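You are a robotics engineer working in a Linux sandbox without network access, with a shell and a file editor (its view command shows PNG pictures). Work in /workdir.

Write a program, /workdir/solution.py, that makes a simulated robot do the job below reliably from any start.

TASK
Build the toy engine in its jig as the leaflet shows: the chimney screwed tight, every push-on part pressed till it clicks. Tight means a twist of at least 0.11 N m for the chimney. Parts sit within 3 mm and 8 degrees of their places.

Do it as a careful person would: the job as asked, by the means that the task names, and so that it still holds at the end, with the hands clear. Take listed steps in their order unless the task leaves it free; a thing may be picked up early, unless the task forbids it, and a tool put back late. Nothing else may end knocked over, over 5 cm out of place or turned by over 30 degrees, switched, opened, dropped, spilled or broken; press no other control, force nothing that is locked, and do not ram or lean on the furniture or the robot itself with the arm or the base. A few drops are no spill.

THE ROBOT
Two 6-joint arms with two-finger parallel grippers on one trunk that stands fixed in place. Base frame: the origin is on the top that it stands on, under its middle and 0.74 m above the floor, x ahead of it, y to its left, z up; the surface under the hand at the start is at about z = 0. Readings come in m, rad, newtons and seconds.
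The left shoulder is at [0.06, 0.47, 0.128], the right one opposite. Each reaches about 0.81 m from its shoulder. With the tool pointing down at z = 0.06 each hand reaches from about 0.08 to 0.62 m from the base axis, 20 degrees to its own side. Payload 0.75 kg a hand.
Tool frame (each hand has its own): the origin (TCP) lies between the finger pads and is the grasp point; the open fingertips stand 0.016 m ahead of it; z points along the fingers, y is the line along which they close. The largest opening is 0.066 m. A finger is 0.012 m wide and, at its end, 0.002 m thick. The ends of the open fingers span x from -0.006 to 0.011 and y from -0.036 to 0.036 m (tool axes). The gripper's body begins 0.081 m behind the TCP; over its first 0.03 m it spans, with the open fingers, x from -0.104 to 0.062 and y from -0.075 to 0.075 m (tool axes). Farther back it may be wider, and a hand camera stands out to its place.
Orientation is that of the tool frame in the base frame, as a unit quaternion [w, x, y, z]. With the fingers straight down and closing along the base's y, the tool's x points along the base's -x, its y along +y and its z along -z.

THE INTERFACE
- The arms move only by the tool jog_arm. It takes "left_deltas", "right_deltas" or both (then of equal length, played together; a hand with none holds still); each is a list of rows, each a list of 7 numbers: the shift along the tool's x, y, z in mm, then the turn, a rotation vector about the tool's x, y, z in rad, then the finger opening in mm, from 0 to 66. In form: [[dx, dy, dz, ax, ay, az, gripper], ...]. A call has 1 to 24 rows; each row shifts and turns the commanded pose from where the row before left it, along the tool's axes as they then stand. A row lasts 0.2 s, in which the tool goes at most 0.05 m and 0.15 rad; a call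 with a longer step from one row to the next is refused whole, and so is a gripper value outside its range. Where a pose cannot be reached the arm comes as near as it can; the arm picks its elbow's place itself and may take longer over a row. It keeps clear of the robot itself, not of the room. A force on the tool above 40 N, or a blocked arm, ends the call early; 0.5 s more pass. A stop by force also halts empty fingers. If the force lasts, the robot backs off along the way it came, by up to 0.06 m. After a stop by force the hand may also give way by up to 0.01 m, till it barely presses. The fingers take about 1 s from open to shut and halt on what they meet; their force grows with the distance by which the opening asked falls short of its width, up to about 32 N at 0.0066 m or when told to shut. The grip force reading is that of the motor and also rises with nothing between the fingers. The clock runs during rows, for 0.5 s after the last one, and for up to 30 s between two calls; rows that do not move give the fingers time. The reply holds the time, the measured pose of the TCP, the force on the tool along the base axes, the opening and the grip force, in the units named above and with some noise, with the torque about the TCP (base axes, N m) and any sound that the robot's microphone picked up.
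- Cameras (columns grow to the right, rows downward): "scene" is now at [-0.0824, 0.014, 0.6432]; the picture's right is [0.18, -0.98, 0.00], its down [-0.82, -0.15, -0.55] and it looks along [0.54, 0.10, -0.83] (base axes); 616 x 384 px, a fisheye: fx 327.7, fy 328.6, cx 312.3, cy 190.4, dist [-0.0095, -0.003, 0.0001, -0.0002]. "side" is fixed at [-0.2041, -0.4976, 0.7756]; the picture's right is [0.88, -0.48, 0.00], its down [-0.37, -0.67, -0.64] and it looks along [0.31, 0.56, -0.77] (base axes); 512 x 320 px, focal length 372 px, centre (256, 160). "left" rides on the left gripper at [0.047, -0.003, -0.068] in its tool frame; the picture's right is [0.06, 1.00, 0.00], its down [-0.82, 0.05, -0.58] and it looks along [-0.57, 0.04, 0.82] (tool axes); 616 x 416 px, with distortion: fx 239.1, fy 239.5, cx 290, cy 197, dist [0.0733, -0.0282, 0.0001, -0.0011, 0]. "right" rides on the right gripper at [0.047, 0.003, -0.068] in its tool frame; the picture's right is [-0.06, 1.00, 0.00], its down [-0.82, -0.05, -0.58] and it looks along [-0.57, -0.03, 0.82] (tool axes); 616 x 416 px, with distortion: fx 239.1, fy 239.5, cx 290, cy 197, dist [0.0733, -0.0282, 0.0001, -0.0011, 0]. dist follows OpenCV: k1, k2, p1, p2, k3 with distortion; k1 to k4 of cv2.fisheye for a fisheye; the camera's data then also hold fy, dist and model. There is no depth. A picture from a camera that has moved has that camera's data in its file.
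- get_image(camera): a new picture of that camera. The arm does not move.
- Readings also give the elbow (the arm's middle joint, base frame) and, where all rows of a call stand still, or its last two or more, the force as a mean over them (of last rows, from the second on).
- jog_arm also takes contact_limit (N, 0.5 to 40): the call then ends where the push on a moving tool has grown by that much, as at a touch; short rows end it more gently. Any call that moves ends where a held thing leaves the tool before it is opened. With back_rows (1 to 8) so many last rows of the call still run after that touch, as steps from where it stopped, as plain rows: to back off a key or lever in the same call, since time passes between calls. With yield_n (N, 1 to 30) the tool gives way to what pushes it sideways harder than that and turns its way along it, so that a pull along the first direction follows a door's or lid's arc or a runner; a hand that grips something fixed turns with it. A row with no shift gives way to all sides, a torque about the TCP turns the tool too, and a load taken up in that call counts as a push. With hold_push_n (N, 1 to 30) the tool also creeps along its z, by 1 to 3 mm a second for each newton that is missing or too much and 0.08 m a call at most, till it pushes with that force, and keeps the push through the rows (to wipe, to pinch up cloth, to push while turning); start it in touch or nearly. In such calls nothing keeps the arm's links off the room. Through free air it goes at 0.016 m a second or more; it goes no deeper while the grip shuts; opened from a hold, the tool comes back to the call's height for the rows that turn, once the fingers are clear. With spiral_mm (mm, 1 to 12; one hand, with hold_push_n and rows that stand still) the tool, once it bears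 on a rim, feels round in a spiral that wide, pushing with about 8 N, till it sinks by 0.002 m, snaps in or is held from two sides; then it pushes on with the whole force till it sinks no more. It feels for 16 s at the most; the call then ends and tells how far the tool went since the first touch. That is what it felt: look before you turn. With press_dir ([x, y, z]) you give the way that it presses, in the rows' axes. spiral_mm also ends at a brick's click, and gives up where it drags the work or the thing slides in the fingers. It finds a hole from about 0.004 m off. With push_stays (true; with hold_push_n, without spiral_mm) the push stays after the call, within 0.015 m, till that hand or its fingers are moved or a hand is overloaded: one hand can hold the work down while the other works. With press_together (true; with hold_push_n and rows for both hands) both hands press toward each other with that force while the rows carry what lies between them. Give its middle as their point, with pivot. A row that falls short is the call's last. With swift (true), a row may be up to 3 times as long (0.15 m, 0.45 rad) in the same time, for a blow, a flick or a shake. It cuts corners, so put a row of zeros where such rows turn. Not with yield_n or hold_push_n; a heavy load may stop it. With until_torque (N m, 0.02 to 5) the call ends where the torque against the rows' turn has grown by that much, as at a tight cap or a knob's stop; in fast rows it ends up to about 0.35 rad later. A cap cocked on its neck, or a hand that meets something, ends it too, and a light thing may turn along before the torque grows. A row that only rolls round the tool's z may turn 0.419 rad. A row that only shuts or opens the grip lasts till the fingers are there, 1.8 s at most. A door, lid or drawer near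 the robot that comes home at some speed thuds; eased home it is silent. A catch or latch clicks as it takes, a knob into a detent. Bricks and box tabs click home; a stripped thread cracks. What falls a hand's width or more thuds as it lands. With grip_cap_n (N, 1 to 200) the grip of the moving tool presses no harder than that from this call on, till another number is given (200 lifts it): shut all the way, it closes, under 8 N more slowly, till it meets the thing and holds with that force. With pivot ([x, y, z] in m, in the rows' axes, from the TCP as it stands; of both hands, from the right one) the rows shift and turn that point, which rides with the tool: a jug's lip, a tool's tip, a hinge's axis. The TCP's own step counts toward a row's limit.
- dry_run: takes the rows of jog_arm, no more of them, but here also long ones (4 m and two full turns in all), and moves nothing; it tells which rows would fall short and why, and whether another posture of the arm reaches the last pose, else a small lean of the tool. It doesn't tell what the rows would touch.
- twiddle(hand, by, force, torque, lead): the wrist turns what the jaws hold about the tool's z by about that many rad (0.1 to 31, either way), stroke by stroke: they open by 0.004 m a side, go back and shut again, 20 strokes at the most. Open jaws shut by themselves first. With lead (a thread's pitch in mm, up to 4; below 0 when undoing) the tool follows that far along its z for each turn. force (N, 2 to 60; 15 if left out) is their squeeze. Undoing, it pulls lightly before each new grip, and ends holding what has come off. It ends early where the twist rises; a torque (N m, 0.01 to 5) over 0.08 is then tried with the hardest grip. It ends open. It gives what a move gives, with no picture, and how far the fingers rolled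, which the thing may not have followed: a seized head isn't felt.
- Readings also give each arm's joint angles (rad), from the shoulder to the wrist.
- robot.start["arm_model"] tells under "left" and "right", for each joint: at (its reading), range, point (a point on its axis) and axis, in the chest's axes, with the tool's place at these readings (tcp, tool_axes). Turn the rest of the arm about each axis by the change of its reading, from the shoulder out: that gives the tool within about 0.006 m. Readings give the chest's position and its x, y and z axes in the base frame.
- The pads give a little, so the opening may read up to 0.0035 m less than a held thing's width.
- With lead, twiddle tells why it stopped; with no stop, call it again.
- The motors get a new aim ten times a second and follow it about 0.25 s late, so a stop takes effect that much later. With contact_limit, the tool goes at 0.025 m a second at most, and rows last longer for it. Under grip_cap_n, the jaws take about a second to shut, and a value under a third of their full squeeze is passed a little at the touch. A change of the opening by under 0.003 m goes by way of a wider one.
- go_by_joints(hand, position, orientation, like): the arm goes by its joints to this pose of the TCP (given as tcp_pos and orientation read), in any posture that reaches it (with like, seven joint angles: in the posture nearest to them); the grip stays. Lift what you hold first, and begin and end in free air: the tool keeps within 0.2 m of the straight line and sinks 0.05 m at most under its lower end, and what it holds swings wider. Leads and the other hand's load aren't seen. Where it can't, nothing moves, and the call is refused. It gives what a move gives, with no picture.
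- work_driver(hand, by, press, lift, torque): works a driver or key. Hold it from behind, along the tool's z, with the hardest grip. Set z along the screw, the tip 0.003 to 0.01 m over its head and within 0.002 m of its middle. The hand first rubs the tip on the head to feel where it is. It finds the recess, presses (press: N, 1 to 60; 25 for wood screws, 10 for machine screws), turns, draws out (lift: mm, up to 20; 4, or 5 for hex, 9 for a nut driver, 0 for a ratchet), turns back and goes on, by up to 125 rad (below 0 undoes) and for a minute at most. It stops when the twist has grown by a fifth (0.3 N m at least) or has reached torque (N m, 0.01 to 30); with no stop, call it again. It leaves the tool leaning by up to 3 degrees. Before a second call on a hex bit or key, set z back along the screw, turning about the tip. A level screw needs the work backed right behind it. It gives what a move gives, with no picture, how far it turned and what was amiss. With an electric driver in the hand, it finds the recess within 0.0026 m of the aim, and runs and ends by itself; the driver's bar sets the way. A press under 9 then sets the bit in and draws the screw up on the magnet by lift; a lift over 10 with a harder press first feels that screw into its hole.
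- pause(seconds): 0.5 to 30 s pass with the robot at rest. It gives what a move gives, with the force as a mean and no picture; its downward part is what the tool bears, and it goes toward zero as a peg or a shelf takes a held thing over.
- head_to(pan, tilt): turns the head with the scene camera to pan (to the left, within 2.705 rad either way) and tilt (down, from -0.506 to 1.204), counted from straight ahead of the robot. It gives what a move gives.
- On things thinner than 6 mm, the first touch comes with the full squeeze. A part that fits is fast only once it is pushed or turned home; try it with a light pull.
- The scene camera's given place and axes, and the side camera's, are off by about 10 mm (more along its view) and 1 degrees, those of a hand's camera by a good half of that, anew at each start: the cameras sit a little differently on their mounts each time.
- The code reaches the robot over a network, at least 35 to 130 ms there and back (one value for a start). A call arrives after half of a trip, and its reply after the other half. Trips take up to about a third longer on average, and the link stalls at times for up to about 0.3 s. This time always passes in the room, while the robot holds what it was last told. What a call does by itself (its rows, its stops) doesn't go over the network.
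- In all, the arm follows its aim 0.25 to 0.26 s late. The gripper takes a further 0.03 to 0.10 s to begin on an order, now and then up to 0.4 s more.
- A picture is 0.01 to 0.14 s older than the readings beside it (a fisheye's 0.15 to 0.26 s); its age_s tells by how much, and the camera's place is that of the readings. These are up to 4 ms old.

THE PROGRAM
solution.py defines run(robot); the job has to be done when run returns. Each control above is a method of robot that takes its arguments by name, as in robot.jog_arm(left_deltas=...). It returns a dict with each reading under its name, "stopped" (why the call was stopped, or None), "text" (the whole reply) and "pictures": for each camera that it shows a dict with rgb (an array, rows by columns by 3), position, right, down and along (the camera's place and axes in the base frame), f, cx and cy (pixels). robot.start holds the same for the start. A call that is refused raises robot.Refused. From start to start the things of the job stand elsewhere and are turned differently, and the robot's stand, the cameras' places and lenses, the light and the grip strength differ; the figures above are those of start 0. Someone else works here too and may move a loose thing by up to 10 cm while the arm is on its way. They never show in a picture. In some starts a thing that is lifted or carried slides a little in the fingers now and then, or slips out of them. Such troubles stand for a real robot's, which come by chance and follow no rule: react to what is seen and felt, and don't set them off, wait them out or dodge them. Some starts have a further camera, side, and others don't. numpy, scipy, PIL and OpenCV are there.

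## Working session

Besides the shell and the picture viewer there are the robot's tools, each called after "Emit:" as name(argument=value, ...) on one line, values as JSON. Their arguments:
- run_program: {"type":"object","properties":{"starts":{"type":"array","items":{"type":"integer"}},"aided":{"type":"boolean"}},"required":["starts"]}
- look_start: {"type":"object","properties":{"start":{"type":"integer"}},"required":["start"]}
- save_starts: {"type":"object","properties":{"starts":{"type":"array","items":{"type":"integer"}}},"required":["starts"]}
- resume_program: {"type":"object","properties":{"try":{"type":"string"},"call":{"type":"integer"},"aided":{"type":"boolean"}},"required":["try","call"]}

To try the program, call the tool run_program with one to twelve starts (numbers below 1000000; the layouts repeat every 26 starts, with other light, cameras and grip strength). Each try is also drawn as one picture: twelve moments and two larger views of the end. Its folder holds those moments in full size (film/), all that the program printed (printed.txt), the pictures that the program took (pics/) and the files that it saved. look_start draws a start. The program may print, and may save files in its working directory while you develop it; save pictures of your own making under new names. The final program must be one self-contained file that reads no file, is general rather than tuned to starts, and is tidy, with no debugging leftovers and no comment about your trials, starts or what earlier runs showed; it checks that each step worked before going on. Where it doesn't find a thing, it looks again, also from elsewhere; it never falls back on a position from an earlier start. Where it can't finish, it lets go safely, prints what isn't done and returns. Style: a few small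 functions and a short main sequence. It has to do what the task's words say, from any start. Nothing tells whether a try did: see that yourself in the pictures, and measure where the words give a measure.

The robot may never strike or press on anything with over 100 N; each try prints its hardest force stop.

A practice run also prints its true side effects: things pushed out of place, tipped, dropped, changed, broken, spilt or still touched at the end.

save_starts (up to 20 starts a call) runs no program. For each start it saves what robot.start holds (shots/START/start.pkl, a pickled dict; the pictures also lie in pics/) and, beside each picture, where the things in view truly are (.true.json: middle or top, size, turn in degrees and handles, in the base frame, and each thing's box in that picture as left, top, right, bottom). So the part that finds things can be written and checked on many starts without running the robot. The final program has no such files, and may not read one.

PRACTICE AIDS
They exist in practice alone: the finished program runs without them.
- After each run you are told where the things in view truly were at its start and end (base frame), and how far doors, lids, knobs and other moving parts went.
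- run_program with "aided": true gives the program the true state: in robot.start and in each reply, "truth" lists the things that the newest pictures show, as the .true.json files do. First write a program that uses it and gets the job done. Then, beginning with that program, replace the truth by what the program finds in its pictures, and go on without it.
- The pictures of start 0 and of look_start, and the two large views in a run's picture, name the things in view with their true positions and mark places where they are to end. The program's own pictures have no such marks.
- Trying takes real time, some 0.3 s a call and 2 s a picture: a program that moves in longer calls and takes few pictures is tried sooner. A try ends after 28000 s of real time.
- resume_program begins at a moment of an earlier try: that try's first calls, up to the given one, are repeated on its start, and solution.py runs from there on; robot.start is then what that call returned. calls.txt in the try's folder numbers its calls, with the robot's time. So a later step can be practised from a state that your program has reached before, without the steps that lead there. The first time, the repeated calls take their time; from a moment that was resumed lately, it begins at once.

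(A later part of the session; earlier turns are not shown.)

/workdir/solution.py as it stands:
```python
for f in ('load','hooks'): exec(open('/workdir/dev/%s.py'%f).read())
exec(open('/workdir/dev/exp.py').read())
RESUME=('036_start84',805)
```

```bash
cd /workdir; cat src/g_work.py
```

```text
# ---------------------------------------------------------------- picking up and putting down

# A way to take hold of a part: the part's pose, the tool's pose in its frame, its width between the fingers,
# and whether it can be put on like that.
Grasp = namedtuple('Grasp', 'part tool width final')
JAWS = np.array(list(product((-2, 2.3, 6.5), np.arange(-60, 60.1), range(-8, 17, 4))))


def final_tool(part, lean):
    """The tool's pose in the part's frame as it puts the part on; the chimney is held on the wrist's axis."""
    (x, z), facing = part.hold, np.pi * (part in BODY)
    tool = pose((x, 0, z + abs(lean) / 15), lean * DEG * Y) @ flat(0, 0, 0, facing) @ FINGERS_DOWN @ inv(PAD)
    return tool @ flat(PAD[0, 3] * (part.name == 'chimney'), 0)


def final_grasps(bench, arm, part, where):
    """(merit, grasp) for holding the part so that it can go straight on."""
    for (rank, lean), T in product(enumerate(part.leans), where @ twins(part.name)):
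        tool, seat = final_tool(part, lean), bench.engine @ seat_of(part)
        turn = gap(seat @ tool, T @ tool)[3:]
        if tilt_of(T @ tool @ FINGERS_DOWN) < 35 * DEG and abs(T[2, 1]) < 0.35:
            strain = arm.strain([raised(seat @ tool, max(part.hover + 8, 55))])[0]
            yield 25 - 2 * rank - strain - 6 * norm(turn[:2]) - 30 * abs(T[2, 1]) - abs(turn[2]), Grasp(T, tool, part.width, True)


def other_grasps(part, where):
    """(merit, grasp) for holding the part anyhow, to stand it elsewhere: the more from its top the better."""
    where = max(where @ twins(part.name), key=lambda T: T[2, 2] - 2 * abs(T[2, 1]))
    middle, lowest = centre_of(part, where), carry(where, SHAPES[part.name].corners)[:, 2].min()
    lines = [(0, np.cos(a), np.sin(a)) for a in np.arange(0, 180, 12) * DEG] if part.name == 'boiler' else np.eye(3)
    for line, side, lean in product(lines @ where[:3, :3].T, (1, -1), (0, -15, 15, -30, 30, -39, 44)):
        across, down = side * line, unit(line * line[2] - Z)
        if abs(across[2]) < 0.62:
            T = framed(middle / 1000, np.cross(across, down), across, down) @ pose(turn=-lean * DEG * Y)
            tool = inv(where) @ T @ flat(0, 0, min(10, (middle[2] - lowest - 3 - abs(lean) / 12) / -T[2, 2])) @ inv(PAD)
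            inside = JAWS[clearance(carry(tool, JAWS), alone(part.name), 1) < 0.5, 1]
            if len(inside) and np.ptp(inside) < 59:
                slant = tilt_of(tool @ FINGERS_DOWN) / DEG
                tool = tool @ flat(0, (inside.min() + inside.max()) / 2)
                yield -abs(lean) / 10 - slant / 10 - max(slant - 40, 0) / 2, Grasp(where, tool, np.ptp(inside), False)


def cramp(bench, arm, T, opening, part):
    """How awkward it is for the hand to come to this pose along its fingers."""
    poses = [T, T @ flat(0, 0, -35), T @ flat(0, 0, -70), raised(T, 50)]
    return arm.strain(poses).max() + max(10 - bench.room(arm, poses, min(opening, 66), part).min(), 0) ** 2 / 2


def hover_over(bench, arm, part):
    """Brings the open hand before the part, for the best grasp that the arm can take."""
    grasps = best_first([*final_grasps(bench, arm, part, bench.loose[part]), *other_grasps(part, bench.loose[part])])
    grasps = best_first((merit - cramp(bench, arm, grasp.part @ grasp.tool, grasp.width + 12, part), grasp) for merit, grasp in grasps)
    for merit, grasp in [pair for pair in grasps if pair[0] > -120][:12]:
        T, arm.opening = grasp.part @ grasp.tool, min(grasp.width + 12, 66)
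        way = bench.plan(arm, T @ flat(0, 0, -70), [flat(x, y, -2) @ T for x, y in ((4, 4), (4, -4), (-4, -4), (-4, 4))])
        say('grasp', merit, grasp.final, grasp.width, six(grasp.tool @ FINGERS_DOWN), way and [T[:3, 3].round() for T in way])
        if way:
            arm.go(*way)
            bench.loose[part] = grasp.part
            return grasp
    raise Trouble('the hand cannot get at it')


def see_loose(bench, view, part, mm):
    """Sets the loose part's pose from a picture; tells whether it shows there."""
    where, tilt = bench.loose[part], 2 * mm if part in bench.fallen else 0.4
    doubt = doubt_at(where, pose(centre_of(part, where)), (mm, mm, 1 + tilt / 3), (tilt, tilt, mm))
    fit = Fit(view, alone(part.name), inv(view.pose) @ where, doubt, seen_from(view, bench.others(part)))
    bench.loose[part] = view.pose @ fit.pose
    say('see', part.name, fit.quality, fit.count, six(inv(where) @ bench.loose[part]))
    return fit.quality > SHOWS


def reach_for(bench, arm, part):
    """Follows the part to where it now lies, till the hand stands before it; gives the grasp."""
    for _ in range(5):
        if part not in bench.loose:
            search_for(bench, arm, part)
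        grasp, view = hover_over(bench, arm, part), arm.look()
        if part not in SLOTS and part not in bench.fallen:
            score, T = explain(bench, [view], part, grasp.part)[0]
            if score > 0.08:
                bench.loose[part] = min(T @ twins(part.name), key=lambda T: norm(gap(grasp.part, T)[3:]))
        seen = see_loose(bench, view, part, 3)
        shift, turn = norm(gap(grasp.part, bench.loose[part]).reshape(2, 3))
        if not seen or shift > 20:
            bench.lose(part, bench.loose[part])
        elif shift < 10 and turn < 8 * DEG:
            return grasp
    raise Trouble('it is not where it seemed to be')


def pick(bench, arm, part):
    """Picks the part up; tells whether it is held so that it can go on."""
    grasp = reach_for(bench, arm, part)
    depth = min(-carry(inv(grasp.tool @ PAD), SHAPES[part.name].corners)[:, 2].min(), 32)
    for back in (depth + 8, 0):
        T = bench.loose[part] @ grasp.tool
        arm.go(T @ flat(0, 0, -back - 2), pace=10)
        arm.ease(T @ flat(0, 0, -back), (1, 1, 1))
        if back and not see_loose(bench, arm.look(), part, 1.5):
            raise Trouble('it has been moved')
    shift = gap(inv(grasp.tool), inv(arm.tool) @ bench.loose[part])[:3]
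    arm.grip(0)
    say('gripped', arm.gap, shift)
    if not -4.5 < arm.gap - grasp.width < 3:
        raise Trouble('the fingers missed it')
    del bench.loose[part]
    arm.held = pose(shift * (1, 0, 1)) @ inv(grasp.tool)
    arm.go(raised(arm.tool, 30), pace=8)
    see_held(bench, arm, arm.look(), 1.5)
    return grasp.final


def see_held(bench, arm, view, slack):
    """Sets the held part's pose in the hand from a picture; it may have slid by about slack mm, or by much more."""
    fits = []
    for mm in (slack, 5):
        doubt = doubt_at(arm.held, PAD, (mm, 0.4, mm), (0.4, 1.5 * mm, 0.4))
        fits.append(Fit(view, alone(bench.todo[0].name), inv(arm.mount) @ arm.held, doubt, seen_from(view, bench.others()), mm > 0.5))
        if fits[0].quality > 0.6:
            break
    fit = fits[-1] if fits[-1].quality > fits[0].quality + 0.08 else fits[0]
    say('held', [round(fit.quality, 2) for fit in fits], six(inv(arm.held) @ arm.mount @ fit.pose))
    if fit.quality < SHOWS:
        raise Trouble('it does not show in the hand')
    arm.held = arm.mount @ fit.pose


def let_go(arm):
    """Opens just enough to be free, and draws the fingers up along their faces."""
    arm.send([arm.joints] * 2)
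    arm.held = None
    arm.grip(arm.gap + 4.5)
    start = arm.tool
    up = unit(Z - start[:3, 1] * start[2, 1])
    arm.go(pose(18 * up) @ start, pace=4, free=False)
    arm.go(pose(40 * up) @ start, pace=6)
    arm.opening = min(arm.gap + 16, 66)
    arm.go(pose(40 * up + 15 * Z) @ start, pace=12)


def ways_to_stand(arm, part):
    """(merit, pose) for the held part at the origin: as near to upright as the hand's slant allows."""
    held = max(arm.held @ twins(part.name), key=lambda T: -T[2, 2])
    slant, corners = tilt_of(FINGERS_DOWN @ held), SHAPES[part.name].corners
    axis = unit(np.cross(inv(held)[:3, 2], -Z))
    for left, yaw in product({max(slant - most * DEG, 0) for most in (38, 44, 60, 75)}, (0, -25, 25, -90, 90, 180)):
        T = flat(0, 0, 0, yaw * DEG) @ pose(turn=left * axis)
        T = raised(T, -carry(T, corners)[:, 2].min())
        drop = max(8 - carry(T @ inv(held), HAND)[:, 2].min(), 0)
        heading = (T @ twins(part.name))[:, 0, 0].max()
        yield 8 * heading - left / DEG / 4 - drop / 2, raised(T, drop), held


def put_aside(bench, arm, part):
    """Stands the held part on a free spot of the table where it is easy to take hold of."""
    corners, side, spots = SHAPES[part.name].points[::15], 1 if part in BODY else -1, []
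    for (merit, T, held), x, y in product(ways_to_stand(arm, part), range(130, 300, 30), range(-120, 160, 30)):
        where = bench.jig @ flat(side * x, y) @ T
        points = carry(where, corners)
        inside = -(points[:, :2] @ bench.table[:, :2].T + bench.table[:, 2]).max()
        crowding = 30 - min(clearance(points, bench.others()).min(), inside - 15)
        spots.append((merit - crowding - arm.strain([where @ inv(held)])[0] - norm(gap(arm.tool, where)[:2]) / 100, where))
    spots = [(merit - cramp(bench, arm, where @ inv(held), arm.gap + 5, part)
              - min(cramp(bench, arm, flat(*where[:2, 3], 0, yaw_of(bench.jig)) @ rests(part.name)[0] @ final_tool(part, lean),
                          part.width + 12, part) for lean in part.leans[:2]), where) for merit, where in best_first(spots)[:250]]
    for merit, where in best_first(spots)[:12]:
        way = bench.plan(arm, raised(where @ inv(held), 25), [where @ inv(held)])
        say('spot', merit, six(where), bool(way))
        if way:
            arm.held = held
            arm.go(*way)
            see_held(bench, arm, arm.look(), 1)
            arm.go(raised(where @ inv(arm.held), 8), pace=5)
            arm.go(raised(where @ inv(arm.held), 1), pace=3)
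            if carry(where, corners)[:, 2].min() < 4:
                arm.push(3)
            bench.lose(part, flat(*centre_of(part, where)[:2], 0, yaw_of(where)) @ rests(part.name)[0])
            if tilt_of(where) < 3 * DEG:
                bench.loose[part] = bench.fallen.pop(part)
            return let_go(arm)
    raise Trouble('there is no free spot for it')


# ---------------------------------------------------------------- putting the parts on

def see_engine(bench, view, mm, hidden_by):
    """Sets the engine's pose, as this hand finds it, from a picture."""
    group = bench.built + alone('jig', flat(0, 0, -BED))
    fit = Fit(view, group, inv(view.pose) @ bench.engine, doubt_at(bench.engine, view.pose, mm, 0.25), seen_from(view, hidden_by), mm > 1)
    say('engine', fit.quality, fit.count, np.sqrt(np.diag(fit.doubt))[:3], six(inv(bench.engine) @ view.pose @ fit.pose))
    if fit.quality > 0.35:
        bench.engine = view.pose @ fit.pose


def sight(bench, arm, part, mm):
    view = arm.look()
    see_held(bench, arm, view, mm / 1.5)
    see_engine(bench, view, mm, alone(part.name, arm.tool @ arm.held))


def over_seat(bench, arm, part, height, x=0, y=0):
    """The tool's pose that holds the part so far from its seat."""
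    return bench.engine @ seat_of(part) @ flat(x, y, height) @ inv(arm.held)


def off_seat(bench, part, T):
    """The shift (mm) and turn (degrees) of a part at T from its seat."""
    return unstep(inv(bench.engine @ seat_of(part)) @ T) / (1, 1, 1, DEG, DEG, DEG)


def line_up(bench, arm, part):
    """Brings the part over its seat, looking first from beside it, where it hides less of the engine."""
    aside = 32 * np.sign(bench.jig[:2, 1] @ bench.jig[:2, 3])
    bench.travel(arm, over_seat(bench, arm, part, part.hover + 8, y=aside + 10 * np.sign(aside)))
    arm.go(over_seat(bench, arm, part, part.hover, y=aside), pace=5)
    sight(bench, arm, part, 2)
    arm.go(over_seat(bench, arm, part, part.hover), pace=6)
    arm.ease(over_seat(bench, arm, part, part.hover), (1, 1, 3))
    sight(bench, arm, part, 0.7)
    for height in np.arange(part.hover - 8, part.entry + 3, -8):
        arm.go(over_seat(bench, arm, part, height), pace=4)


def lower(bench, arm, part, x, y):
    """Lowers the part onto its seat and presses it, harder and harder while it goes in; gives the height left."""
    def left():
        return off_seat(bench, part, arm.tool @ arm.held)[2]

    arm.ease(over_seat(bench, arm, part, part.entry + 3, x, y))
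    sight(bench, arm, part, 0.6)
    arm.ease(over_seat(bench, arm, part, part.entry, x, y))
    say('entry', off_seat(bench, part, arm.tool @ arm.held))
    arm.clicked = False
    for height in (part.entry - 2.5, *np.arange(part.entry - 5, -1, -7)):
        arm.go(over_seat(bench, arm, part, height, x, y), pace=3, free=False)
        say('down', height, off_seat(bench, part, arm.tool @ arm.held))
        if left() > height + 7:
            break
    for force in (4, 8, 12, 16, 20):
        arm.push(force)
        say('push', force, off_seat(bench, part, arm.tool @ arm.held), arm.reply.get(arm.side + '_mean force'))
        home = arm.clicked if part.clicks else left() < (5.5 if part.name == 'chimney' else 1.2)
        if force > 4 and (home or left() > part.entry - 3):
            break
    arm.send([arm.joints] * 3)


def insert(bench, arm, part):
    """Tries till the part is home, each time lifting it and aiming a little elsewhere."""
    for x, y in ((0, 0), (0, 0), (0.8, 0), (-0.8, 0), (0, 0.8), (0, -0.8)):
        lower(bench, arm, part, x, y)
        sight(bench, arm, part, 1.2)
        off = off_seat(bench, part, arm.tool @ arm.held)
        say('relaxed', off, arm.clicked)
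        if arm.clicked or (not part.clicks and norm(off[:2]) < 2.6 and off[2] < (7 if part.name == 'chimney' else 3.2)):
            return
        arm.go(raised(arm.tool, part.entry + 8 - off[2]), pace=4, free=False)
    raise Trouble('it does not go in')


def screw_down(bench, arm, part):
    """Turns the chimney that stands on its stud, stroke by stroke, till it is tight."""
    roll, place = np.eye(6)[5], (arm.tool @ arm.held)[:3, 3]
    x, y, _ = unit(place * (1, 1, 0)) + unit((place - arm.pivots[0]) * (1, 1, 0))
    arm.held = None
    for stroke in range(24):
        arm.grip(40)
        start = flat(*place + (part.hold[1] + 16 - min(0.3 * stroke, 4)) * Z, np.arctan2(y, x) + 70 * DEG) @ FINGERS_DOWN
        arm.go(start)
        arm.ease(start, (0.7, 0.7, 2))
        arm.grip(0)
        if abs(arm.gap - part.width) > 4.5:
            raise Trouble('the fingers missed it')
        arm.push(4)
        aim = arm.aim
        free = arm.send([aim + roll * angle for angle in np.arange(0.06, 2.1, 0.06)], until_torque=0.12)
        say('stroke', stroke, free, arm.gap, gap(start, arm.tool)[:3], arm.twist)
        twists = [0, 0]
        while not free and len(twists) < 25:
            arm.send([arm.aim + 0.03 * roll] * 2)
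            twists.append(arm.twist)
            if min(twists[-2:]) > 0.22:
                say(np.array(twists))
                return
    raise Trouble('it does not get tight')


def check_seat(bench, arm, part):
    """Looks whether the part, let go, sits in its place."""
    view, expected = arm.look(), bench.engine @ seat_of(part)
    see_engine(bench, view, 1.2, alone(part.name, expected))
    expected = bench.engine @ seat_of(part)
    fit = Fit(view, alone(part.name), inv(view.pose) @ expected, spread((1.5, 1.5, 2), 1.5), seen_from(view, bench.others()))
    off = off_seat(bench, part, view.pose @ fit.pose)
    say('SEAT', part.name, fit.quality, off)
    if fit.quality < SHOWS or norm(off[:3]) > 2.6 or norm(off[3:]) > 6:
        bench.loose[part] = view.pose @ fit.pose
        raise Trouble('it does not sit right')
```

```bash
cd /workdir; cat src/c_vision.py
```

```text
# ---------------------------------------------------------------- fitting shapes to pictures

EDGE_NOISE = 1.5  # pixels
SCREENS = [SHAPES[name] for name in ('finger', 'other finger', 'leaflet')]  # these hide what lies behind them
SHOWS = 0.25  # the share of its edges that a picture has to show of a thing


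def tint(rgb):
    """Two shares of hue that shading hardly changes, and a little of the brightness."""
    r, g, b = np.moveaxis(np.asarray(rgb, np.float32), -1, 0)
    total = r + g + b + 30
    return np.stack([(r - g) / total, ((r + g) / 2 - b) / total, 0.1 * np.log(np.maximum(total, 10))], -1)


def likeness(tints, colour):
    """How much each tint looks like the colour, be it shaded or blurred into the table's: from 0 to 1."""
    seen, expected = (tints - tint(TABLE)) * (1, 1, 1.5), (tint(colour) - tint(TABLE)) * (1, 1, 1.5)
    size = norm(expected)
    if size == 0:
        return np.exp(-0.5 * norm(seen / (0.025, 0.035, 0.07)) ** 2)
    share = np.clip(seen @ expected / size ** 2, np.clip(0.85 - 0.65 * size, 0.45, 1), 1.4)[..., None]
    slack = (0.02 + 0.12 * share * size + 0.02 * (max(colour) < 60)) * (1, 1, {STEEL: 3.5, GREY: 1.6}.get(colour, 1.2))
    darkness = np.clip(-seen[..., 2] / 0.04 - 2.6, 0, 1) * (norm(seen[..., :2]) < 0.2)
    return np.maximum(np.exp(-0.5 * norm((seen - share * expected) / slack) ** 2), darkness * (max(colour) < 60))


def balanced(rgb):
    """The picture with its brightness and colour cast set so that the table has its usual colour."""
    few = rgb[::4, ::4]
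    for _ in range(2):
        table = norm((tint(few) - tint(TABLE))[..., :2]) < 0.055
        if table.mean() > 0.02:
            gain = (TABLE / np.percentile(few[table], 60, axis=0)).astype(np.float32)
            rgb, few = rgb * gain, few * gain
    return rgb


def sample(image, pixels):
    pixels = pixels.astype(np.float32)
    return cv2.remap(image, pixels[..., 0], pixels[..., 1], cv2.INTER_LINEAR, borderMode=cv2.BORDER_REPLICATE)


class View:
    """A picture with its lens. Points are given in the camera's frame."""

    def __init__(self, picture):
        self.rgb = balanced(picture['rgb'].astype(np.float32))
        self.size = np.array(self.rgb.shape[1::-1])
        self.focal = np.float32([picture['f'], picture.get('fy', picture['f'])])
        self.centre, self.dist = np.float32([picture['cx'], picture['cy']]), np.float32(picture.get('dist', np.zeros(5)))
        self.fisheye = picture.get('model') == 'fisheye'
        self.given = framed(*(picture[key] for key in ('position', 'right', 'down', 'along')))
        self.pose, self.fingers, self.tints = self.given, [], tint(self.rgb)
        self.resembles = cache(lambda colour: likeness(self.tints, colour).astype(np.float32))
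        self.expect([])

    def expect(self, things):
        """Takes note of the known things, given in the base frame, so that they count as background."""
        self.known, covers = seen_from(self, things), defaultdict(lambda: np.zeros(self.rgb.shape[:2], np.uint8))
        for shape, T in self.known:
            for colour, points in [(None, shape.points)] if shape in SCREENS else shape.pieces:
                points = carry(T, points)
                if (points[:, 2] > 10).any():
                    outline = cv2.convexHull(self.project(points[points[:, 2] > 10]).astype(np.int32))
                    cv2.fillConvexPoly(covers[colour], outline, 1)
        self.hidden, self.maps = covers.pop(None, 0) > 0, {}
        self.explained = np.max([0 * self.resembles(TABLE)] + [cv2.dilate(cover, np.ones((7, 7))) * self.resembles(colour)
                                                               for colour, cover in covers.items()], 0)

    def like(self, colour):
        """How much each pixel looks like a new thing of this colour, or like background if it is the table's."""
        colour = tuple(map(int, colour))
        if colour not in self.maps:
            image = self.resembles(colour)
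            image = np.maximum(image, self.explained) if colour == TABLE else image * (1 - 0.85 * self.explained)
            self.maps[colour] = np.where(self.hidden, np.float32(0.15), image)
        return self.maps[colour]

    def project(self, points):
        depth = np.maximum(points[..., 2], 1e-3)
        x, y = points[..., 0] / depth, points[..., 1] / depth
        square, k = x * x + y * y, self.dist
        if self.fisheye:
            radius = np.sqrt(square) + 1e-9
            angle = np.arctan(radius)
            square = angle * angle
            scale = angle * (1 + square * (k[0] + square * (k[1] + square * (k[2] + square * k[3])))) / radius
            u, v = x * scale, y * scale
        else:
            square = np.minimum(square, 3.0)
            scale = 1 + square * (k[0] + square * k[1]) + 2 * k[2] * y + 2 * k[3] * x
            u, v = x * scale + k[3] * square, y * scale + k[2] * square
        return np.stack([u * self.focal[0] + self.centre[0], v * self.focal[1] + self.centre[1]], -1)

    def shows(self, points, margin=4):
        pixels = self.project(points)
        return (points[..., 2] > 10) & ((pixels > margin) & (pixels < self.size - 1 - margin)).all(-1)


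class Edges:
    """The visible edge samples of a rigid group of (shape, pose in the group) at the pose T before the camera."""

    def __init__(self, view, group, T, others=(), most=700):
        found = []
        for member, (shape, inside) in enumerate(group):
            index = shape.facing(inv(T @ inside)[:3, 3])
            found.append(np.c_[carry(inside, shape.points[index]), shape.along[index] @ inside[:3, :3].T,
                               np.full(len(index), member), index])
        found = np.vstack(found)
        found = found[view.shows(carry(T, found[:, :3]))]
        found = found[np.random.default_rng(0).permutation(len(found))[:3 * most]]
        points = carry(T, found[:, :3])
        rays, along = unit(points), found[:, 3:6] @ T[:3, :3].T
        aside = unit(np.cross(rays, along)) * 1.5 / view.focal[0]
        things = [(shape, T @ inside) for shape, inside in group] + list(others)
        met = cast(things, unit(np.vstack([rays, rays - aside, rays + aside])))
        reach, colours, normals = (a.reshape(3, len(rays), *a.shape[1:]) for a in met)
        colours[reach > 9e3] = TABLE
        change = tint(colours[2]) - tint(colours[1])
        real = (norm(change) > 0.01) | (norm(normals[2] - normals[1]) > 0.5) | (abs(reach[2] - reach[1]) > 4)
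        clear = (reach[0] > norm(points) - 0.4) & (reach[1:].min(0) > norm(points) - 5)
        keep = np.flatnonzero(real & clear & (norm(np.cross(rays, along)) > 0.2))[:most]
        self.view, self.points, self.along = view, found[keep, :3], found[keep, 3:6]
        self.member, self.index = found[keep, 6:].astype(int).T
        self.change, self.sides = change[keep], colours[1:, keep]
        self.place(T)

    def place(self, T):
        """Works out each sample's pixel, its normal there and how a small step of the group moves it."""
        points = carry(T, self.points)
        self.pixels = self.view.project(points)
        slopes = np.stack([self.view.project(points + 0.01 * axis) - self.pixels for axis in T[:3, :3].T], -1) / 0.01
        tangent = unit(np.einsum('nij,nj->ni', slopes, self.along))
        self.normal = np.c_[-tangent[:, 1], tangent[:, 0]]
        self.flow = np.concatenate([slopes, np.cross(self.points[:, None], slopes)], -1)
        self.slope = np.einsum('ni,nij->nj', self.normal, self.flow)

    def agreement(self, before, after):
        """How well a change of colour across each edge agrees with the expected one, from 0 to 1."""
        size = norm(self.change)[:, None]
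        agreed = np.einsum('nkc,nc->nk', tint(after) - tint(before), self.change) / (0.25 * size ** 2 + 1e-9)
        return np.where(size > 0.03, np.clip(agreed, 0, 1), 1)

    def match(self, width):
        """For each sample, how far along its normal the picture's edge lies (pixels), and how clear it is."""
        steps = np.arange(-np.ceil(2.5 * width) - 2, np.ceil(2.5 * width) + 2.1, 0.5)
        line = self.pixels[:, None] + steps[:, None] * self.normal[:, None]
        tangent = self.normal[:, None, ::-1] * (1, -1)
        colour = sum(sample(self.view.rgb, line + t * tangent) for t in (-1.3, 0, 1.3)) / 3
        jump = norm(colour[:, 4:-2] - colour[:, 2:-4]) + 0.5 * norm(colour[:, 5:-1] - colour[:, 1:-5])
        contrast = jump / (colour[:, 3:-3].sum(-1) / 3 + 40) * self.agreement(colour[:, :-6], colour[:, 6:])
        left, middle, right = jump[:, :-2], jump[:, 1:-1], jump[:, 2:]
        clearness = ((middle >= left) & (middle > right)) * (contrast ** 2 / (contrast ** 2 + 0.2 ** 2))[:, 1:-1]
        best = np.arange(len(line)), (clearness * np.exp(-0.5 * (steps[4:-4] / width) ** 2)).argmax(1)
        fine = 0.25 * (right - left)[best] / np.maximum((2 * middle - left - right)[best], 1e-6)
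        return steps[4:-4][best[1]] + np.clip(fine, -0.25, 0.25), clearness[best]

    def score(self, moves, blur):
        """How well the picture, blurred, shows these edges after each of many small steps of the group."""
        few = slice(0, 250)
        pixels = self.pixels[few, None] + (self.flow[few] @ moves.T).swapaxes(1, 2)
        image = cv2.GaussianBlur(self.view.tints, (0, 0), 0.7 * blur)
        aside = blur * self.normal[few, None]
        seen = sample(image, pixels + aside) - sample(image, pixels - aside)
        size = norm(self.change[few])[:, None]
        agreed = (seen @ self.change[few, :, None])[..., 0] / (size ** 2 + 1e-9).astype(np.float32)
        return np.where(size > 0.03, np.tanh(2 * agreed), 0.4 * np.tanh(norm(seen) / 0.03)).mean(0)


def search(edges, doubt):
    """The small step of the group, within the covariance doubt, after which its edges show best."""
    random = np.random.default_rng(1)
    root = np.linalg.cholesky(doubt)
    moves = 1.3 * random.standard_normal((1500, 6))
    gain, axes = np.linalg.eigh(root.T @ edges.slope.T @ edges.slope @ root / len(edges.slope))
    for blur in (3.0, 3.0, 2.0, 1.5, 1.0):
        merit = edges.score(moves @ root.T, blur) - 0.004 * (moves ** 2).sum(1)
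        best = moves[np.argsort(-merit)[:30]]
        jitter = np.minimum(0.5 * blur / np.sqrt(gain + 1e-9), 0.4) * random.standard_normal((570, 6)) @ axes.T
        moves = np.vstack([best, np.repeat(best, 19, 0) + jitter])
    return root @ best[0]


class Fit:
    """The pose of a group before the camera, from a guess with the covariance doubt in the group's frame."""

    def __init__(self, view, group, guess, doubt, others=(), wide=True):
        self.pose, self.quality, self.count, self.doubt = guess, 0.0, 0, doubt
        self.sureness, firm = np.zeros((6, 6)), np.linalg.inv(doubt)
        edges = Edges(view, group, guess, others)
        if len(edges.points) >= 15 and wide:
            self.pose = guess @ step(search(edges, doubt))
        for widths in ((3, 2.5, 2), (1.5, 1.2, 1, 1)):
            edges = Edges(view, group, self.pose, others)
            if len(edges.points) < 15:
                return
            for width in widths:
                edges.place(self.pose)
                offset, clearness = edges.match(width)
                move, off_guess = np.zeros(6), unstep(inv(guess) @ self.pose)
                for _ in range(4):
                    miss = offset - edges.slope @ move
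                    weight = clearness / (1 + (miss / (0.5 * width)) ** 2) ** 2
                    self.sureness = (edges.slope.T * weight) @ edges.slope / EDGE_NOISE ** 2
                    pull = edges.slope.T @ (weight * offset) / EDGE_NOISE ** 2
                    move = np.linalg.solve(self.sureness + firm, pull - firm @ off_guess)
                self.pose = self.pose @ step(move)
        self.edges, self.hits, self.count = edges, clearness * np.exp(-0.5 * miss ** 2), len(miss)
        self.telling = np.where(norm(edges.change) > 0.03, 1, 0.2)
        self.quality = np.average(self.hits, weights=self.telling)
        self.doubt = np.linalg.inv(self.sureness + firm)


def seen_from(view, things):
    """Things given in the base frame, and the fingers of a hand's camera, as they lie before the camera."""
    return placed(things, inv(view.pose)) + view.fingers


def doubt_at(T, frame, mm, degrees):
    """What a small step of a frame, with these deviations, does to a thing at T that goes with it."""
    A = adjoint(inv(T) @ frame)
    return A @ spread(mm, degrees) @ A.T


class Looks:
    """How a group on the table looks from nine sides: coloured points on it and points of the table round it."""

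    def __init__(self, group):
        corners = np.vstack([carry(T, shape.corners) for shape, T in group])
        self.group, self.size = group, norm(corners[:, :2]).max()
        self.breadth, self.height = np.ptp(corners[:, :2], axis=0).min(), min(corners[:, 2].max(), 40)
        cell, random, rows = max(1, self.size / 50), np.random.default_rng(0), []
        across = np.arange(-self.size - 30, self.size + 30, cell)
        grid = np.stack(np.meshgrid(across, across, [5000]), -1).reshape(-1, 3)
        for turn, tilt in [(0, 0), *[(turn, 38) for turn in range(0, 360, 45)]]:
            eye = flat(0, 0, self.height / 2, turn * DEG) @ pose(turn=(np.pi - tilt * DEG) * Y) @ flat(0, 0, -5000)
            reach, colours, normals = cast([(shape, inv(eye) @ T) for shape, T in group], unit(grid))
            missed = reach.reshape(len(across), -1) > 9e3
            outside, nearest = distance_transform_edt(missed, cell, return_indices=True)
            points = carry(eye, unit(grid) * reach.reshape(missed.shape)[tuple(nearest)].reshape(-1, 1))
            colours[missed.ravel()] = TABLE
            usable = np.flatnonzero((~missed | (abs(outside - 5 - cell) < cell)).ravel() & (points[:, 2] < 60))
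            _, kinds, counts = np.unique(colours[usable], axis=0, return_inverse=True, return_counts=True)
            steady = np.where(np.isin(colours[:, 0], STEEL + GREY), 0.2 + abs(normals @ eye[2, :3]), 1)  # steep metal mirrors the table
            worth = counts[kinds.ravel()] ** -0.5 * steady[usable]
            rows += [np.r_[points[i], colours[i], -eye[:3, 2]] for i in random.choice(usable, 64, p=worth / worth.sum())]
        self.points, colours, self.sides = np.split(np.float32(rows), 3, axis=1)
        self.palette, kinds = np.unique(colours, axis=0, return_inverse=True)
        self.kinds, self.table = kinds.ravel(), (self.palette == TABLE).all(1)

    def poses(self, view, tries):
        """The poses of tries given as x, y, yaw, a rise toward the camera and two tilts."""
        T, middles = np.tile(np.eye(4), (len(tries), 1, 1)), tries[:, :3] * (1, 1, 0) + self.height / 2 * Z
        T[:, :3, :3] = Rotation.from_euler('ZXY', tries[:, [2, 4, 5]]).as_matrix()
        T[:, :3, 3] = middles + tries[:, 3:4] * unit(view.pose[:3, 3] - middles) - self.height / 2 * T[:, :3, 2]
        return T

    def merit(self, views, poses):
        """How well the pictures' colours agree with the group at each pose, from 0 to 1."""
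        batches, merits = np.array_split(poses, len(poses) // 100 + 1), 1
        for view in views:
            images = np.stack([view.like(colour) for colour in self.palette])
            merits = merits * np.concatenate([self.agreement(view, images, batch) for batch in batches])
        return merits ** (1 / len(views))

    def agreement(self, view, images, poses):
        T = np.float32(inv(view.pose) @ poses)
        points = (T[:, :3].swapaxes(0, 1).reshape(-1, 4) @ np.insert(self.points, 3, 1, axis=1).T).reshape(3, len(T), -1)
        columns, rows = (view.project(np.moveaxis(points, 0, -1)) + 0.5).astype(np.int32).T
        seen = images[self.kinds[:, None], rows.clip(0, view.size[1] - 1), columns.clip(0, view.size[0] - 1)]
        weight = np.exp(-12 * (self.sides @ np.einsum('nij,ni->jn', T[:, :3, :3], unit(T[:, :3, 3])) + 1))
        member = np.eye(len(self.palette), dtype=np.float32)[self.kinds].T
        totals = member @ weight + 1e-12
        shares = np.where(self.table[:, None], 1, totals / totals[~self.table].sum(0))
        return ((0.1 + 0.9 * (member @ (weight * seen)) / totals) ** shares).prod(0)

    def leaders(self, tries, merits, count):
        """The best tries at different places."""
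        best = []
        while len(best) < count and merits.max() > 0:
            best.append(merits.argmax())
            merits = merits * (norm(tries[:, :2] - tries[best[-1], :2]) > 8 + 0.4 * self.size)
        return tries[best]

    def hunches(self, view, middle, radius):
        """Places within radius of middle that have the group's colours, with background round them."""
        def share(colour, mm):
            return cv2.blur(view.like(colour), (1 + 2 * int(mm * view.focal[0] / view.pose[2, 3]),) * 2)[rows, columns]

        tries = np.random.default_rng(0).uniform(-1, 1, (int(radius ** 2 / 3), 6)) * (radius, radius, np.pi, 0, 0, 0)
        tries = tries[norm(tries[:, :2]) < radius] + np.r_[middle[:2], 0, 0, 0, 0]
        centres = carry(inv(view.pose), tries[:, :3] * (1, 1, 0) + self.height / 2 * Z)
        columns, rows = view.project(centres).astype(int).clip(0, view.size - 1).T
        near, far, amounts = self.breadth / 2, self.breadth / 2 + 25, np.bincount(self.kinds) * ~self.table
        apart = (far ** 2 * share(TABLE, far) - near ** 2 * share(TABLE, near)) / (far ** 2 - near ** 2)
        own = np.prod([(0.03 + share(colour, near)) ** amount for colour, amount in zip(self.palette, amounts / amounts.sum())], 0)
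        hope = (own - 0.03) * (0.05 + apart.clip(0, 1) ** 2) * view.shows(centres)
        return self.leaders(tries[hope > 0.003], hope[hope > 0.003], 24) if hope.max() > 0.006 else tries[:0]

    def polish(self, views, tries, count, askew=False):
        """Shifts and turns the tries, and tilts them if they may lie askew, to where the colours agree best."""
        random = np.random.default_rng(0)
        for stride, keep, spun in ((0.25, 20, 240), (0.25, 14, 60), (0.2, 10, 60), (0.2, 8, 10), (0.1, 7, 10), (0.1, 6, 0), (0.04, count, 0)):
            many = 400 if askew else 80
            jitter = stride * random.standard_normal((spun + many, 1, 6)) * (self.size + 5, self.size + 5, 1.5, 40 * askew, askew, askew)
            jitter[:spun, :, 2] += random.integers(1, 16, (spun, 1)) * np.pi / (8 if keep > 8 else 2)
            jitter[spun + many // 3:] *= 10 ** random.uniform(-1.5, 0, (many - many // 3, 1, 6))
            shift = (jitter[..., 0] + 1j * jitter[..., 1]) * np.exp(1j * tries[:, 2])
            moved = tries + jitter
            moved[..., :2] = tries[:, :2] + np.stack([shift.real, shift.imag], -1)
            tries = np.vstack([tries, *moved]).clip((-1e4, -1e4, -99, 0, -0.8, -0.8), (1e4, 1e4, 99, 70, 0.8, 0.8))
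            tries = self.leaders(tries, self.merit(views, self.poses(views[0], tries)), 1 if askew else keep)
        return tries

    def judge(self, views, T, askew=False):
        """Fits the group that lies near the pose T, flat on the table unless askew; gives a score and its pose."""
        doubt, qualities = spread((2 + self.size / 40) * (1 - Z / 2), (8, 8, 7) if askew else (0.5, 0.5, 7)), []
        for view in views:
            doubt = doubt + doubt_at(T, view.pose, (0.7, 0.7, 6 if len(views) == 1 or (askew and not qualities) else 1.5), 0.2)
            fit = Fit(view, self.group, inv(view.pose) @ T, doubt, view.known)
            T, doubt = view.pose @ fit.pose, 4 * fit.doubt
            qualities.append(fit.quality)
        if not askew:
            x, y, _ = view.pose[:3, 3] + (T - view.pose)[:3, 3] * view.pose[2, 3] / (view.pose - T)[2, 3]
            T = flat(x, y, 0, yaw_of(T))
        return np.mean(qualities) * self.merit(views, T[None])[0], T

    def find(self, views, middle, radius, heading=0.0, bias=0.08, count=4, askew=False):
        """Where the group may lie within radius of middle, as (score, pose) pairs, the best first.

        Turns near to heading are favoured by the share bias. With askew it may also lie on other things.
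        """
        view, found = views[0], []
        tries = np.vstack([self.hunches(view, middle, radius) for view in views])
        for place in self.polish(views, tries, count) if len(tries) else ():
            poses = self.poses(view, place + np.outer(range(4), np.eye(6)[2]) * np.pi / 2)
            merits = self.merit(views, poses)
            rivals = [self.judge(views, T) for T in poses[merits > 0.75 * merits.max()]]
            if askew and self.support(view, poses[0]) < 12:
                score, T = self.judge(views, self.poses(view, self.polish(views, place[None], 1, askew))[0], askew)
                rivals.append((score * 0.85 * (self.support(view, T) < 6), T))
            found += best_first((score * (1 + bias * np.cos(yaw_of(T) - heading)), T) for score, T in rivals)[:1]
        return best_first(found)

    def support(self, view, T):
        """How near the group at this pose comes to a known thing."""
        return clearance(carry(inv(view.pose) @ T, self.points[~self.table[self.kinds]]), view.known).min()
```

```bash
cd /workdir; cat dev/build.py; cat dev/exp.py; cat dev/drop2.py; ls runs/037_start84 | head; tail -30 runs/037_start84/printed.txt
```

```text
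# build.py dev [RUN CALL] [stop=N] | final
import sys,glob,re
a=sys.argv[1:]
if a[0]=='dev':
    s="for f in ('load','hooks'): exec(open('/workdir/dev/%s.py'%f).read())\n"
    for x in a[1:]:
        if x.startswith('stop='): s+='STOP_AFTER=%s\n'%x[5:]
    for x in a[1:]:
        if x.startswith('use='): s+="exec(open('/workdir/dev/%s.py').read())\n"%x[4:]
    r=[x for x in a[1:] if '=' not in x]
    if r: s+="RESUME=(%r,%s)\n"%tuple(r)
elif a[0]=='log':
    l=open('/workdir/dev/load.py').read().split('\n')
    s="import os,pickle,time\nos.environ['OMP_NUM_THREADS']=os.environ['OPENBLAS_NUM_THREADS']='1'\n"+''.join(open(f).read() for f in sorted(glob.glob('/workdir/src/*.py')))
    s+='\n'.join(x for x in l if x.startswith(('cv2.setNum','np.set_print','def six','NAME=','def pack')))+'\n'+open('/workdir/dev/hooks.py').read()
else:
    s=''.join(open(f).read() for f in sorted(glob.glob('/workdir/src/*.py')))
    s=re.sub(r'^ *(say|checkpoint)\(.*\n','',s,flags=re.M)
open('/workdir/solution.py','w').write(s)
def F(arm): return arm.reply.get(arm.side+'_mean force') or arm.reply[arm.side+'_wrist_force']
def heights(bench,arm,tag):
    v=arm.look(); out=[]
    fit=Fit(v,bench.built[:-1]+alone('jig',flat(0,0,-BED)),inv(v.pose)@bench.engine,doubt_at(bench.engine,v.pose,1.2,.25),seen_from(v,alone('cab',bench.engine@seat_of(BODY[6]))+alone('roof',bench.engine@seat_of(BODY[7]))))
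    tr={t['name']:t for t in (PICT[0]['things'] if isinstance(PICT[0],dict) else PICT[0])}
    say('TRUE',tag,[(n,tr[n]['foot_top_z'],tr[n].get('tilt')) for n in('blue cab','cab roof','coal bunker','red footplate') if n in tr])
def tip_press(bench,arm,part,forces,x=0):
    arm.grip(0); T=bench.engine@seat_of(part)@flat(x,0,14.3-3.5)@final_tool(part,6)
    arm.go(raised(T,25),pace=8); arm.ease(raised(T,4),(1,1,1)); arm.go(raised(T,-1),pace=3,free=False)
    for f in forces: arm.push(f); say('tip',f,gap(T,arm.tool)[:3],F(arm))
    arm.send([arm.joints]*2); arm.go(raised(T,40),pace=6,free=False); arm.grip(66)
def _run(robot):
    bench=Bench(robot); part=bench.todo[0]; arm=bench.arms[1]; bench.engine=raised(bench.jig,BED)
    take(bench,arm,part); line_up(bench,arm,part); insert(bench,arm,part); let_go(arm); heights(bench,arm,'after insert')
    tip_press(bench,arm,part,(5,10,15,20,25)); heights(bench,arm,'after tip')
    for d in (X,-X,Y):
        T=bench.engine@seat_of(part)@final_tool(part,6); arm.go(raised(T,20)); arm.ease(T); arm.grip(0); arm.send([arm.joints]*3); say('F0',F(arm)); j0=arm.joints; T0_=arm.tool
        for f in range(2,22,2):
            torque=arm.chain(j0+arm.offsets)[1][:3].T@(bench.engine[:3,:3]@d*f)/1000
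            arm.send([j0+torque/STIFFNESS+arm.trail*np.clip(torque,-1,1)]*3); say('side',d,f,gap(T0_,arm.tool)[:3],F(arm))
            if 'pop' in arm.reply['text']: break
        arm.send([j0]*3); let_go(arm); heights(bench,arm,'after side')
        tip_press(bench,arm,part,(5,10,15,20,25)); heights(bench,arm,'after tip')
# practice harness (aided): lets each part fall once, recovers it with the program's own steps, and lays it back
exec(open('/workdir/dev/drop.py').read().split('def collect')[0])
ONLY=None
def truth_of(bench,part,near):
    names={k for k,v in TRUE.items() if v==part.name}
    tr=[t for t in (PICT[0]['things'] if isinstance(PICT[0],dict) else PICT[0]) if t['name'] in names]
    return min(tr,key=lambda t:norm(np.array(t['centre'])*1000-near)) if tr else None
_search=search_for
def search_for(bench,arm,part):
    c0=CALLS[0]; _search(bench,arm,part); T=bench.loose[part]; c=centre_of(part,T); t=truth_of(bench,part,c)
    if t: say('TRUTH',part.name,'calls',CALLS[0]-c0,'err',np.array(t['centre'])*1000-c,'z',t['foot_top_z'],'tilt',t.get('tilt',0),'est',round(tilt_of(T)/DEG))
    else: say('TRUTH',part.name,'NOT IN VIEW')
_explain=explain
def explain(bench,views,part,where):
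    if len(views)>1:
        RECS.append(dict(name=part.name,index=ALL.index(part),where=where,others=pack(bench.others(part)),jig=bench.jig,call=CALLS[0],truth=truth_of(bench,part,where[:3,3]),
            views=[dict(pic=v.rec['pic'],pose=v.pose,fingers=pack(v.fingers)) for v in views])); pickle.dump(RECS,open('drops.pkl','wb'))
    return _explain(bench,views,part,where)
def exercise(bench,part):
    idle, arm = sorted(bench.arms, key=lambda arm: (arm.pivots[0] @ bench.jig[:3, 0]) * (1 if part in BODY else -1))
    bench.park(idle); bench.engine=raised(bench.jig,BED); fell=False; c0=CALLS[0]
    for troubles in range(5):
        try:
            if troubles: get_clear(bench,arm,part)
            take(bench,arm,part)
            if not fell:
                fell=True; let_fall(bench,arm,part); raise Trouble('let fall')
            T=arm.tool@arm.held; t=truth_of(bench,part,centre_of(part,T))
            say('RECOVERED',part.name,'troubles',troubles-1,'calls',CALLS[0]-c0,t and (np.array(t['centre'])*1000-centre_of(part,T),t.get('tilt',0),t['yaw']),round(tilt_of(T)/DEG),round(yaw_of(T)/DEG))
            put_aside(bench,arm,part); return
        except Trouble as e: say('TROUBLE',part.name,e)
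    say('GAVEUP',part.name)
    with suppress(Trouble): get_clear(bench,arm,part)
def _run(robot):
    bench=Bench(robot); get_ready(bench); bench.engine=raised(bench.jig,BED)
    order=[ALL[i] for i in RNG.permutation(7)]+[ALL[7+i] for i in RNG.permutation(8)]
    for part in order[::1 if SEED%2 else -1][:STOP_AFTER]:
        bench.todo.remove(part); bench.todo.insert(0,part); say('PART',part.name,'real %d cpu %d'%(time.time()-T0,time.process_time())); exercise(bench,part); dump()
calls.txt
film
film.png
log.txt
pics
printed.txt
solution.py
views.pkl
Traceback (most recent call last):
  File "<string>", line 42, in run
  File "<string>", line 14, in _run
  File "/workdir/src/h_main.py", line 30, in take
    if pick(bench, arm, part):
       ~~~~^^^^^^^^^^^^^^^^^^
  File "/workdir/src/g_work.py", line 97, in pick
    grasp = reach_for(bench, arm, part)
  File "/workdir/src/g_work.py", line 80, in reach_for
    search_for(bench, arm, part)
    ~~~~~~~~~~^^^^^^^^^^^^^^^^^^
  File "/workdir/src/f_bench.py", line 222, in search_for
    for count, where in enumerate(leads(bench, arm, part, bench.fallen.setdefault(part, bench.jig))):
                        ~~~~~~~~~^^^^^^^^^^^^^^^^^^^^^^^^^^^^^^^^^^^^^^^^^^^^^^^^^^^^^^^^^^^^^^^^^^^
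  File "/workdir/src/f_bench.py", line 210, in leads
    for view in chain(islice(wide, 1), bench.head_views(), wide):
                ~~~~~^^^^^^^^^^^^^^^^^^^^^^^^^^^^^^^^^^^^^^^^^^^
  File "/workdir/src/f_bench.py", line 102, in head_views
    self.park(arm)
    ~~~~~~~~~^^^^^
  File "/workdir/src/f_bench.py", line 96, in park
    self.travel(arm, target)
    ~~~~~~~~~~~^^^^^^^^^^^^^
  File "/workdir/src/f_bench.py", line 75, in travel
    raise Trouble('no clear way')
<run_path>.Trouble: no clear way
```

```bash
cd /workdir; grep -n -E "CHECKPOINT|SEAT|TROUBLE|END|heard|FOUND" runs/036_start102/log.txt | cut -c1-220; tail -70 runs/036_start102/log.txt | cut -c1-240
```

```text
47:[68] CHECKPOINT before chassis real 216 cpu 57 sim 103
54:[68] TROUBLE chassis the hand cannot get at it [250.25 438.3 146.81 126.88 125.84 -0.11] 65.9
56:[79] FOUND chassis 0.24 [ 8.62 175.53 0. -0. -0. -94.31]
78:[117] SEAT chassis 0.55 [-0.33 -0.37 -0.36 0.3 -0.2 0.01]
79:[117] CHECKPOINT before geared wheelset real 370 cpu 83 sim 213
104:[155] SEAT geared wheelset 0.79 [-0.63 -0.51 -0.26 -0.08 -0.03 0.31]
105:[155] CHECKPOINT before wheelset real 447 cpu 88 sim 266
130:[194] SEAT wheelset 0.73 [-0.2 -1.34 -0.18 -0.03 -0.06 0.06]
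131:[194] CHECKPOINT before wheelset real 533 cpu 93 sim 320
156:[238] SEAT wheelset 0.7 [ 0.09 -1.43 -0.61 0.05 -0.07 -0.01]
157:[238] CHECKPOINT before motor real 626 cpu 99 sim 378
180:[281] SEAT motor 0.62 [-0.3 -0.64 0.9 0.05 -0.31 0.28]
181:[281] CHECKPOINT before weight real 719 cpu 106 sim 437
191:[296] TROUBLE weight it does not show in the hand [269.92 159.5 58.27 118.33 123.44 -12.93] 0.0
193:[297] TROUBLE weight stopped in row 1 (left hand : the held thing left the tool; the commanded pose is now the measured one [269.91 159.2 58.57 118.49 123.26 -13.1 ] 0.0
195:[308] FOUND weight 0.25 [269.88 153.81 0. 0. 0. 5.83]
217:[348] SEAT weight 0.71 [-0.21 -0.8 0.25 0.36 -0.37 -0.08]
218:[348] CHECKPOINT before cell real 881 cpu 127 sim 534
246:[408]  >> jog_arm ['heard: snap']
252:[416] SEAT cell 0.67 [ 0.15 0.15 1.05 -0.01 -0.03 -0.15]
253:[416] CHECKPOINT before footplate real 1037 cpu 143 sim 634
254:[416] END real 1038 cpu 143 sim 634 mem 350
[285] grasp 22.93 True 22 [ -1.08 0. 29.93 0. -12. 0. ] [ [269., 177., 105.] ,  [270., 176., 102.] ,  [270., 175., 98.] ,  [270., 175., 98.] ]
[287] explain 0.29 [( 0.3 ,  [ 0., 1., 0., -0., -0., 89.]  , ( 0.3 ,  [ 0., 0., 0., -0., -0., 89.]  , ( 0.18 ,  [11., -0., 0., -0., -0., -1.]  ]
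[287] see weight 0.42 182 [-0.21 0.02 -0.24 0. 0.02 -0.13]
[291] see weight 0.41 179 [ 0.56 -0.5 0.2 0.02 0.03 -0.13]
[294] gripped 21.0 [ 0.96 -0.62 0.45]
[296] held [ 0.15 ,  0.16 ] [-0.05 -0.01 0.17 -0. 0.46 0. ]
[296] TROUBLE weight it does not show in the hand [269.92 159.5 58.27 118.33 123.44 -12.93] 0.0
[297]  >> jog_arm ['stopped in row 1 (left hand : the held thing left the tool; the commanded pose is now the measured one']
[297] TROUBLE weight stopped in row 1 (left hand : the held thing left the tool; the commanded pose is now the measured one [269.91 159.2 58.57 118.49 123.26 -13.1 ] 0.0
[308] explain 0.25 [( 0.25 ,  [ 0., -4., 0., 0., 0., 6.]  , ( 0.22 ,  [-0., -4., 0., 0., 0., 5.]  , ( 0.06 ,  [ -1., -17., 0., 0., 0., 168.]  ]
[308] FOUND weight 0.25 [269.88 153.81 0. 0. 0. 5.83]
[309] grasp 22.89 True 22 [ -1.08 0. 29.93 0. -12. 0. ] [ [271., 206., 73.] ,  [270., 188., 86.] ,  [268., 169., 98.] ,  [268., 169., 98.] ]
[311] see weight 0.44 181 [-2.14 0.11 -0.93 -0.54 1.93 0.58]
[313] see weight 0.42 179 [-0.04 0.66 0.71 0.28 -0.05 -0.05]
[317] gripped 21.3 [ 0.57 -0.25 -0.32]
[319] held [ 0.26 ,  0.29 ] [-0.06 0.31 0.77 -0.04 -0.12 -0.01]
[320] way [ [270., 155., 120.] ,  [212., 30., 120.] ,  [153., -95., 120.] ,  [153., -95., 95.] ]
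[323] held [ 0.42 ,  0.48 ] [-0.41 0.11 0.12 0.02 0.73 0.01]
[323] engine 0.46 700 [0.15 0.18 0.37] [ 0.37 -0.19 0.55 0.01 0.04 0.06]
[325] held [ 0.47 ,  0.53 ] [-0.03 -0.05 0.04 -0.02 0.07 0.04]
[325] engine 0.47 700 [0.14 0.13 0.34] [-0.32 0.03 0.03 0.1 0.09 0.08]
[331] held [ 0.52 ,  0.57 ] [ 0.01 0. 0.03 -0.02 0.05 0.03]
[331] engine 0.44 700 [0.13 0.11 0.27] [-0.11 0.38 0.09 0.13 -0. 0.02]
[336] entry [-0.2 -0.48 8.36 -0.08 0.09 0.24]
[337] down 8.5 [ 0.43 -0.9 8.07 -0.1 -0.16 -0.25]
[338] down 6 [ 0.54 -0.52 6.47 -0.12 -0.32 -0.01]
[339] push 4 [ 0.82 -0.19 4.27 -0.04 -0.4 0. ] [0.41, -5.11, 3.71]
[340] push 8 [ 1.1 -0.25 -1.11 -0.12 0.01 -0.09] [0.66, -2.48, 4.03]
[342] held [ 0.65 ] [ 0.02 0. 0.17 0.01 -0.11 0. ]
[342] engine 0.4 700 [0.12 0.1 0.24] [-0.29 0.05 0.29 0.02 -0.02 -0.08]
[342] relaxed [ 1.36 -0.36 -1.06 -0.04 -0.01 0. ] False
[348] engine 0.57 700 [0.15 0.16 0.39] [ 0.08 -0.49 -0.62 0.2 -0.05 -0. ]
[348] SEAT weight 0.71 [-0.21 -0.8 0.25 0.36 -0.37 -0.08]
[348] CHECKPOINT before cell real 881 cpu 127 sim 534
[349] grasp -6.0 False 14.0 [ 8.53 -0. 18.21 0. 30. 0. ] [ [112., -97., 109.] ,  [124., 49., 94.] ,  [121., 293., 79.] ,  [121., 293., 79.] ]
[351] explain 0.33 [( 0.35 ,  [0., 1., 0., 0., 0., 5.]  , ( 0.08 ,  [ -13., -0., 0., -0., -0., -174.]  , ( 0.05 ,  [ 26., -2., 0., 0., 0., -11.]  ]
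[351] see cell 0.68 122 [0.07 0. 0.35 0. 0.02 0.07]
[355] see cell 0.66 122 [ 0.41 0.55 0.2 0. -0.02 0.21]
[357] gripped 13.2 [-0.35 0.78 0.68]
[359] held [ 0.56 ,  0.59 ] [-0.21 0.15 0.21 -0. -0.24 -0.06]
[360] spot 7.04 [172.24 249.98 0.38 0.08 -0. -90.12] True
[362] held [ 0.63 ] [ 0.14 0.13 -0.07 -0. -0.19 -0.05]
[371] grasp 22.99 True 14 [ 5.04 0. 19.52 0. 10. 0. ] [ [170., 242., 73.] ,  [171., 237., 81.] ,  [172., 233., 88.] ,  [172., 233., 88.] ]
[373] explain 0.34 [( 0.37 ,  [ 0., -2., 0., 0., 0., -0.]  , ( 0.13 ,  [ 3., -3., 0., 0., 0., -0.]  , ( 0.07 ,  [-13., -2., 0., 0., 0., 178.]  ]
[373] see cell 0.62 124 [ 0.13 0. 0.34 -0. 0. -0.02]
[377] see cell 0.66 127 [-0.25 0.97 0.5 0. -0. 0.34]
[380] gripped 12.9 [-0.06 0.36 -0.7 ]
[382] held [ 0.72 ] [ 0.01 0.18 0.66 -0.01 -0.16 -0.09]
[383] way [ [171., 246., 95.] ,  [162., 104., 95.] ,  [153., -38., 95.] ,  [153., -38., 86.] ]
[386] held [ 0.65 ] [-0.09 -0.23 0.15 0.02 0.11 0.04]
[386] engine 0.53 451 [0.12 0.14 0.34] [-0.26 0.24 0.88 0.05 0.02 0.12]
[390] held [ 0.74 ] [-0.01 0.23 -0.01 -0.01 0.06 -0.09]
[390] engine 0.5 416 [0.1 0.1 0.26] [-0.33 -0.14 -0.34 0.07 0.11 -0.02]
[397] held [ 0.73 ] [ 0.02 0.07 0.02 -0. -0.01 -0.01]
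[397] engine 0.53 464 [0.1 0.08 0.2 ] [ 0.13 0.44 -0.07 0.16 -0. 0.08]
[402] entry [-1.83 -0.59 11.54 -0.06 0.48 -0.05]
[403] down 10.5 [-0.4 0.03 11.41 0.03 0.08 -0.05]
[404] down 8 [ 0.29 0.55 10.59 0.11 -0.16 -0.06]
[405] down 1 [ 0.62 0.46 6.27 0.2 -0.4 -0.07]
[406] push 4 [ 0.44 0.3 4.96 0.04 -0.41 -0.05] [1.57, -11.11, 5.51]
[407] push 8 [ 0.33 0.49 2.54 0.04 -0.57 -0.05] [0.69, -8.46, 6.91]
[408]  >> jog_arm ['heard: snap']
[408] push 12 [ 0.28 0.11 0.73 -0.21 -0.66 -0.12] [0.68, -6.06, 10.42]
[410] held [ 0.72 ] [ 0.09 0. 0.01 0. -0.01 0.05]
[410] engine 0.47 445 [0.1 0.1 0.2] [-0.04 -0.23 -0.02 0.06 0.08 0.06]
[410] relaxed [ 0.38 0.15 0.97 -0.27 -0.75 -0.12] True
[416] engine 0.6 700 [0.13 0.08 0.29] [-0.26 -0.57 -0.13 0.1 0.02 -0.17]
[416] SEAT cell 0.67 [ 0.15 0.15 1.05 -0.01 -0.03 -0.15]
[416] CHECKPOINT before footplate real 1037 cpu 143 sim 634
[416] END real 1038 cpu 143 sim 634 mem 350
```

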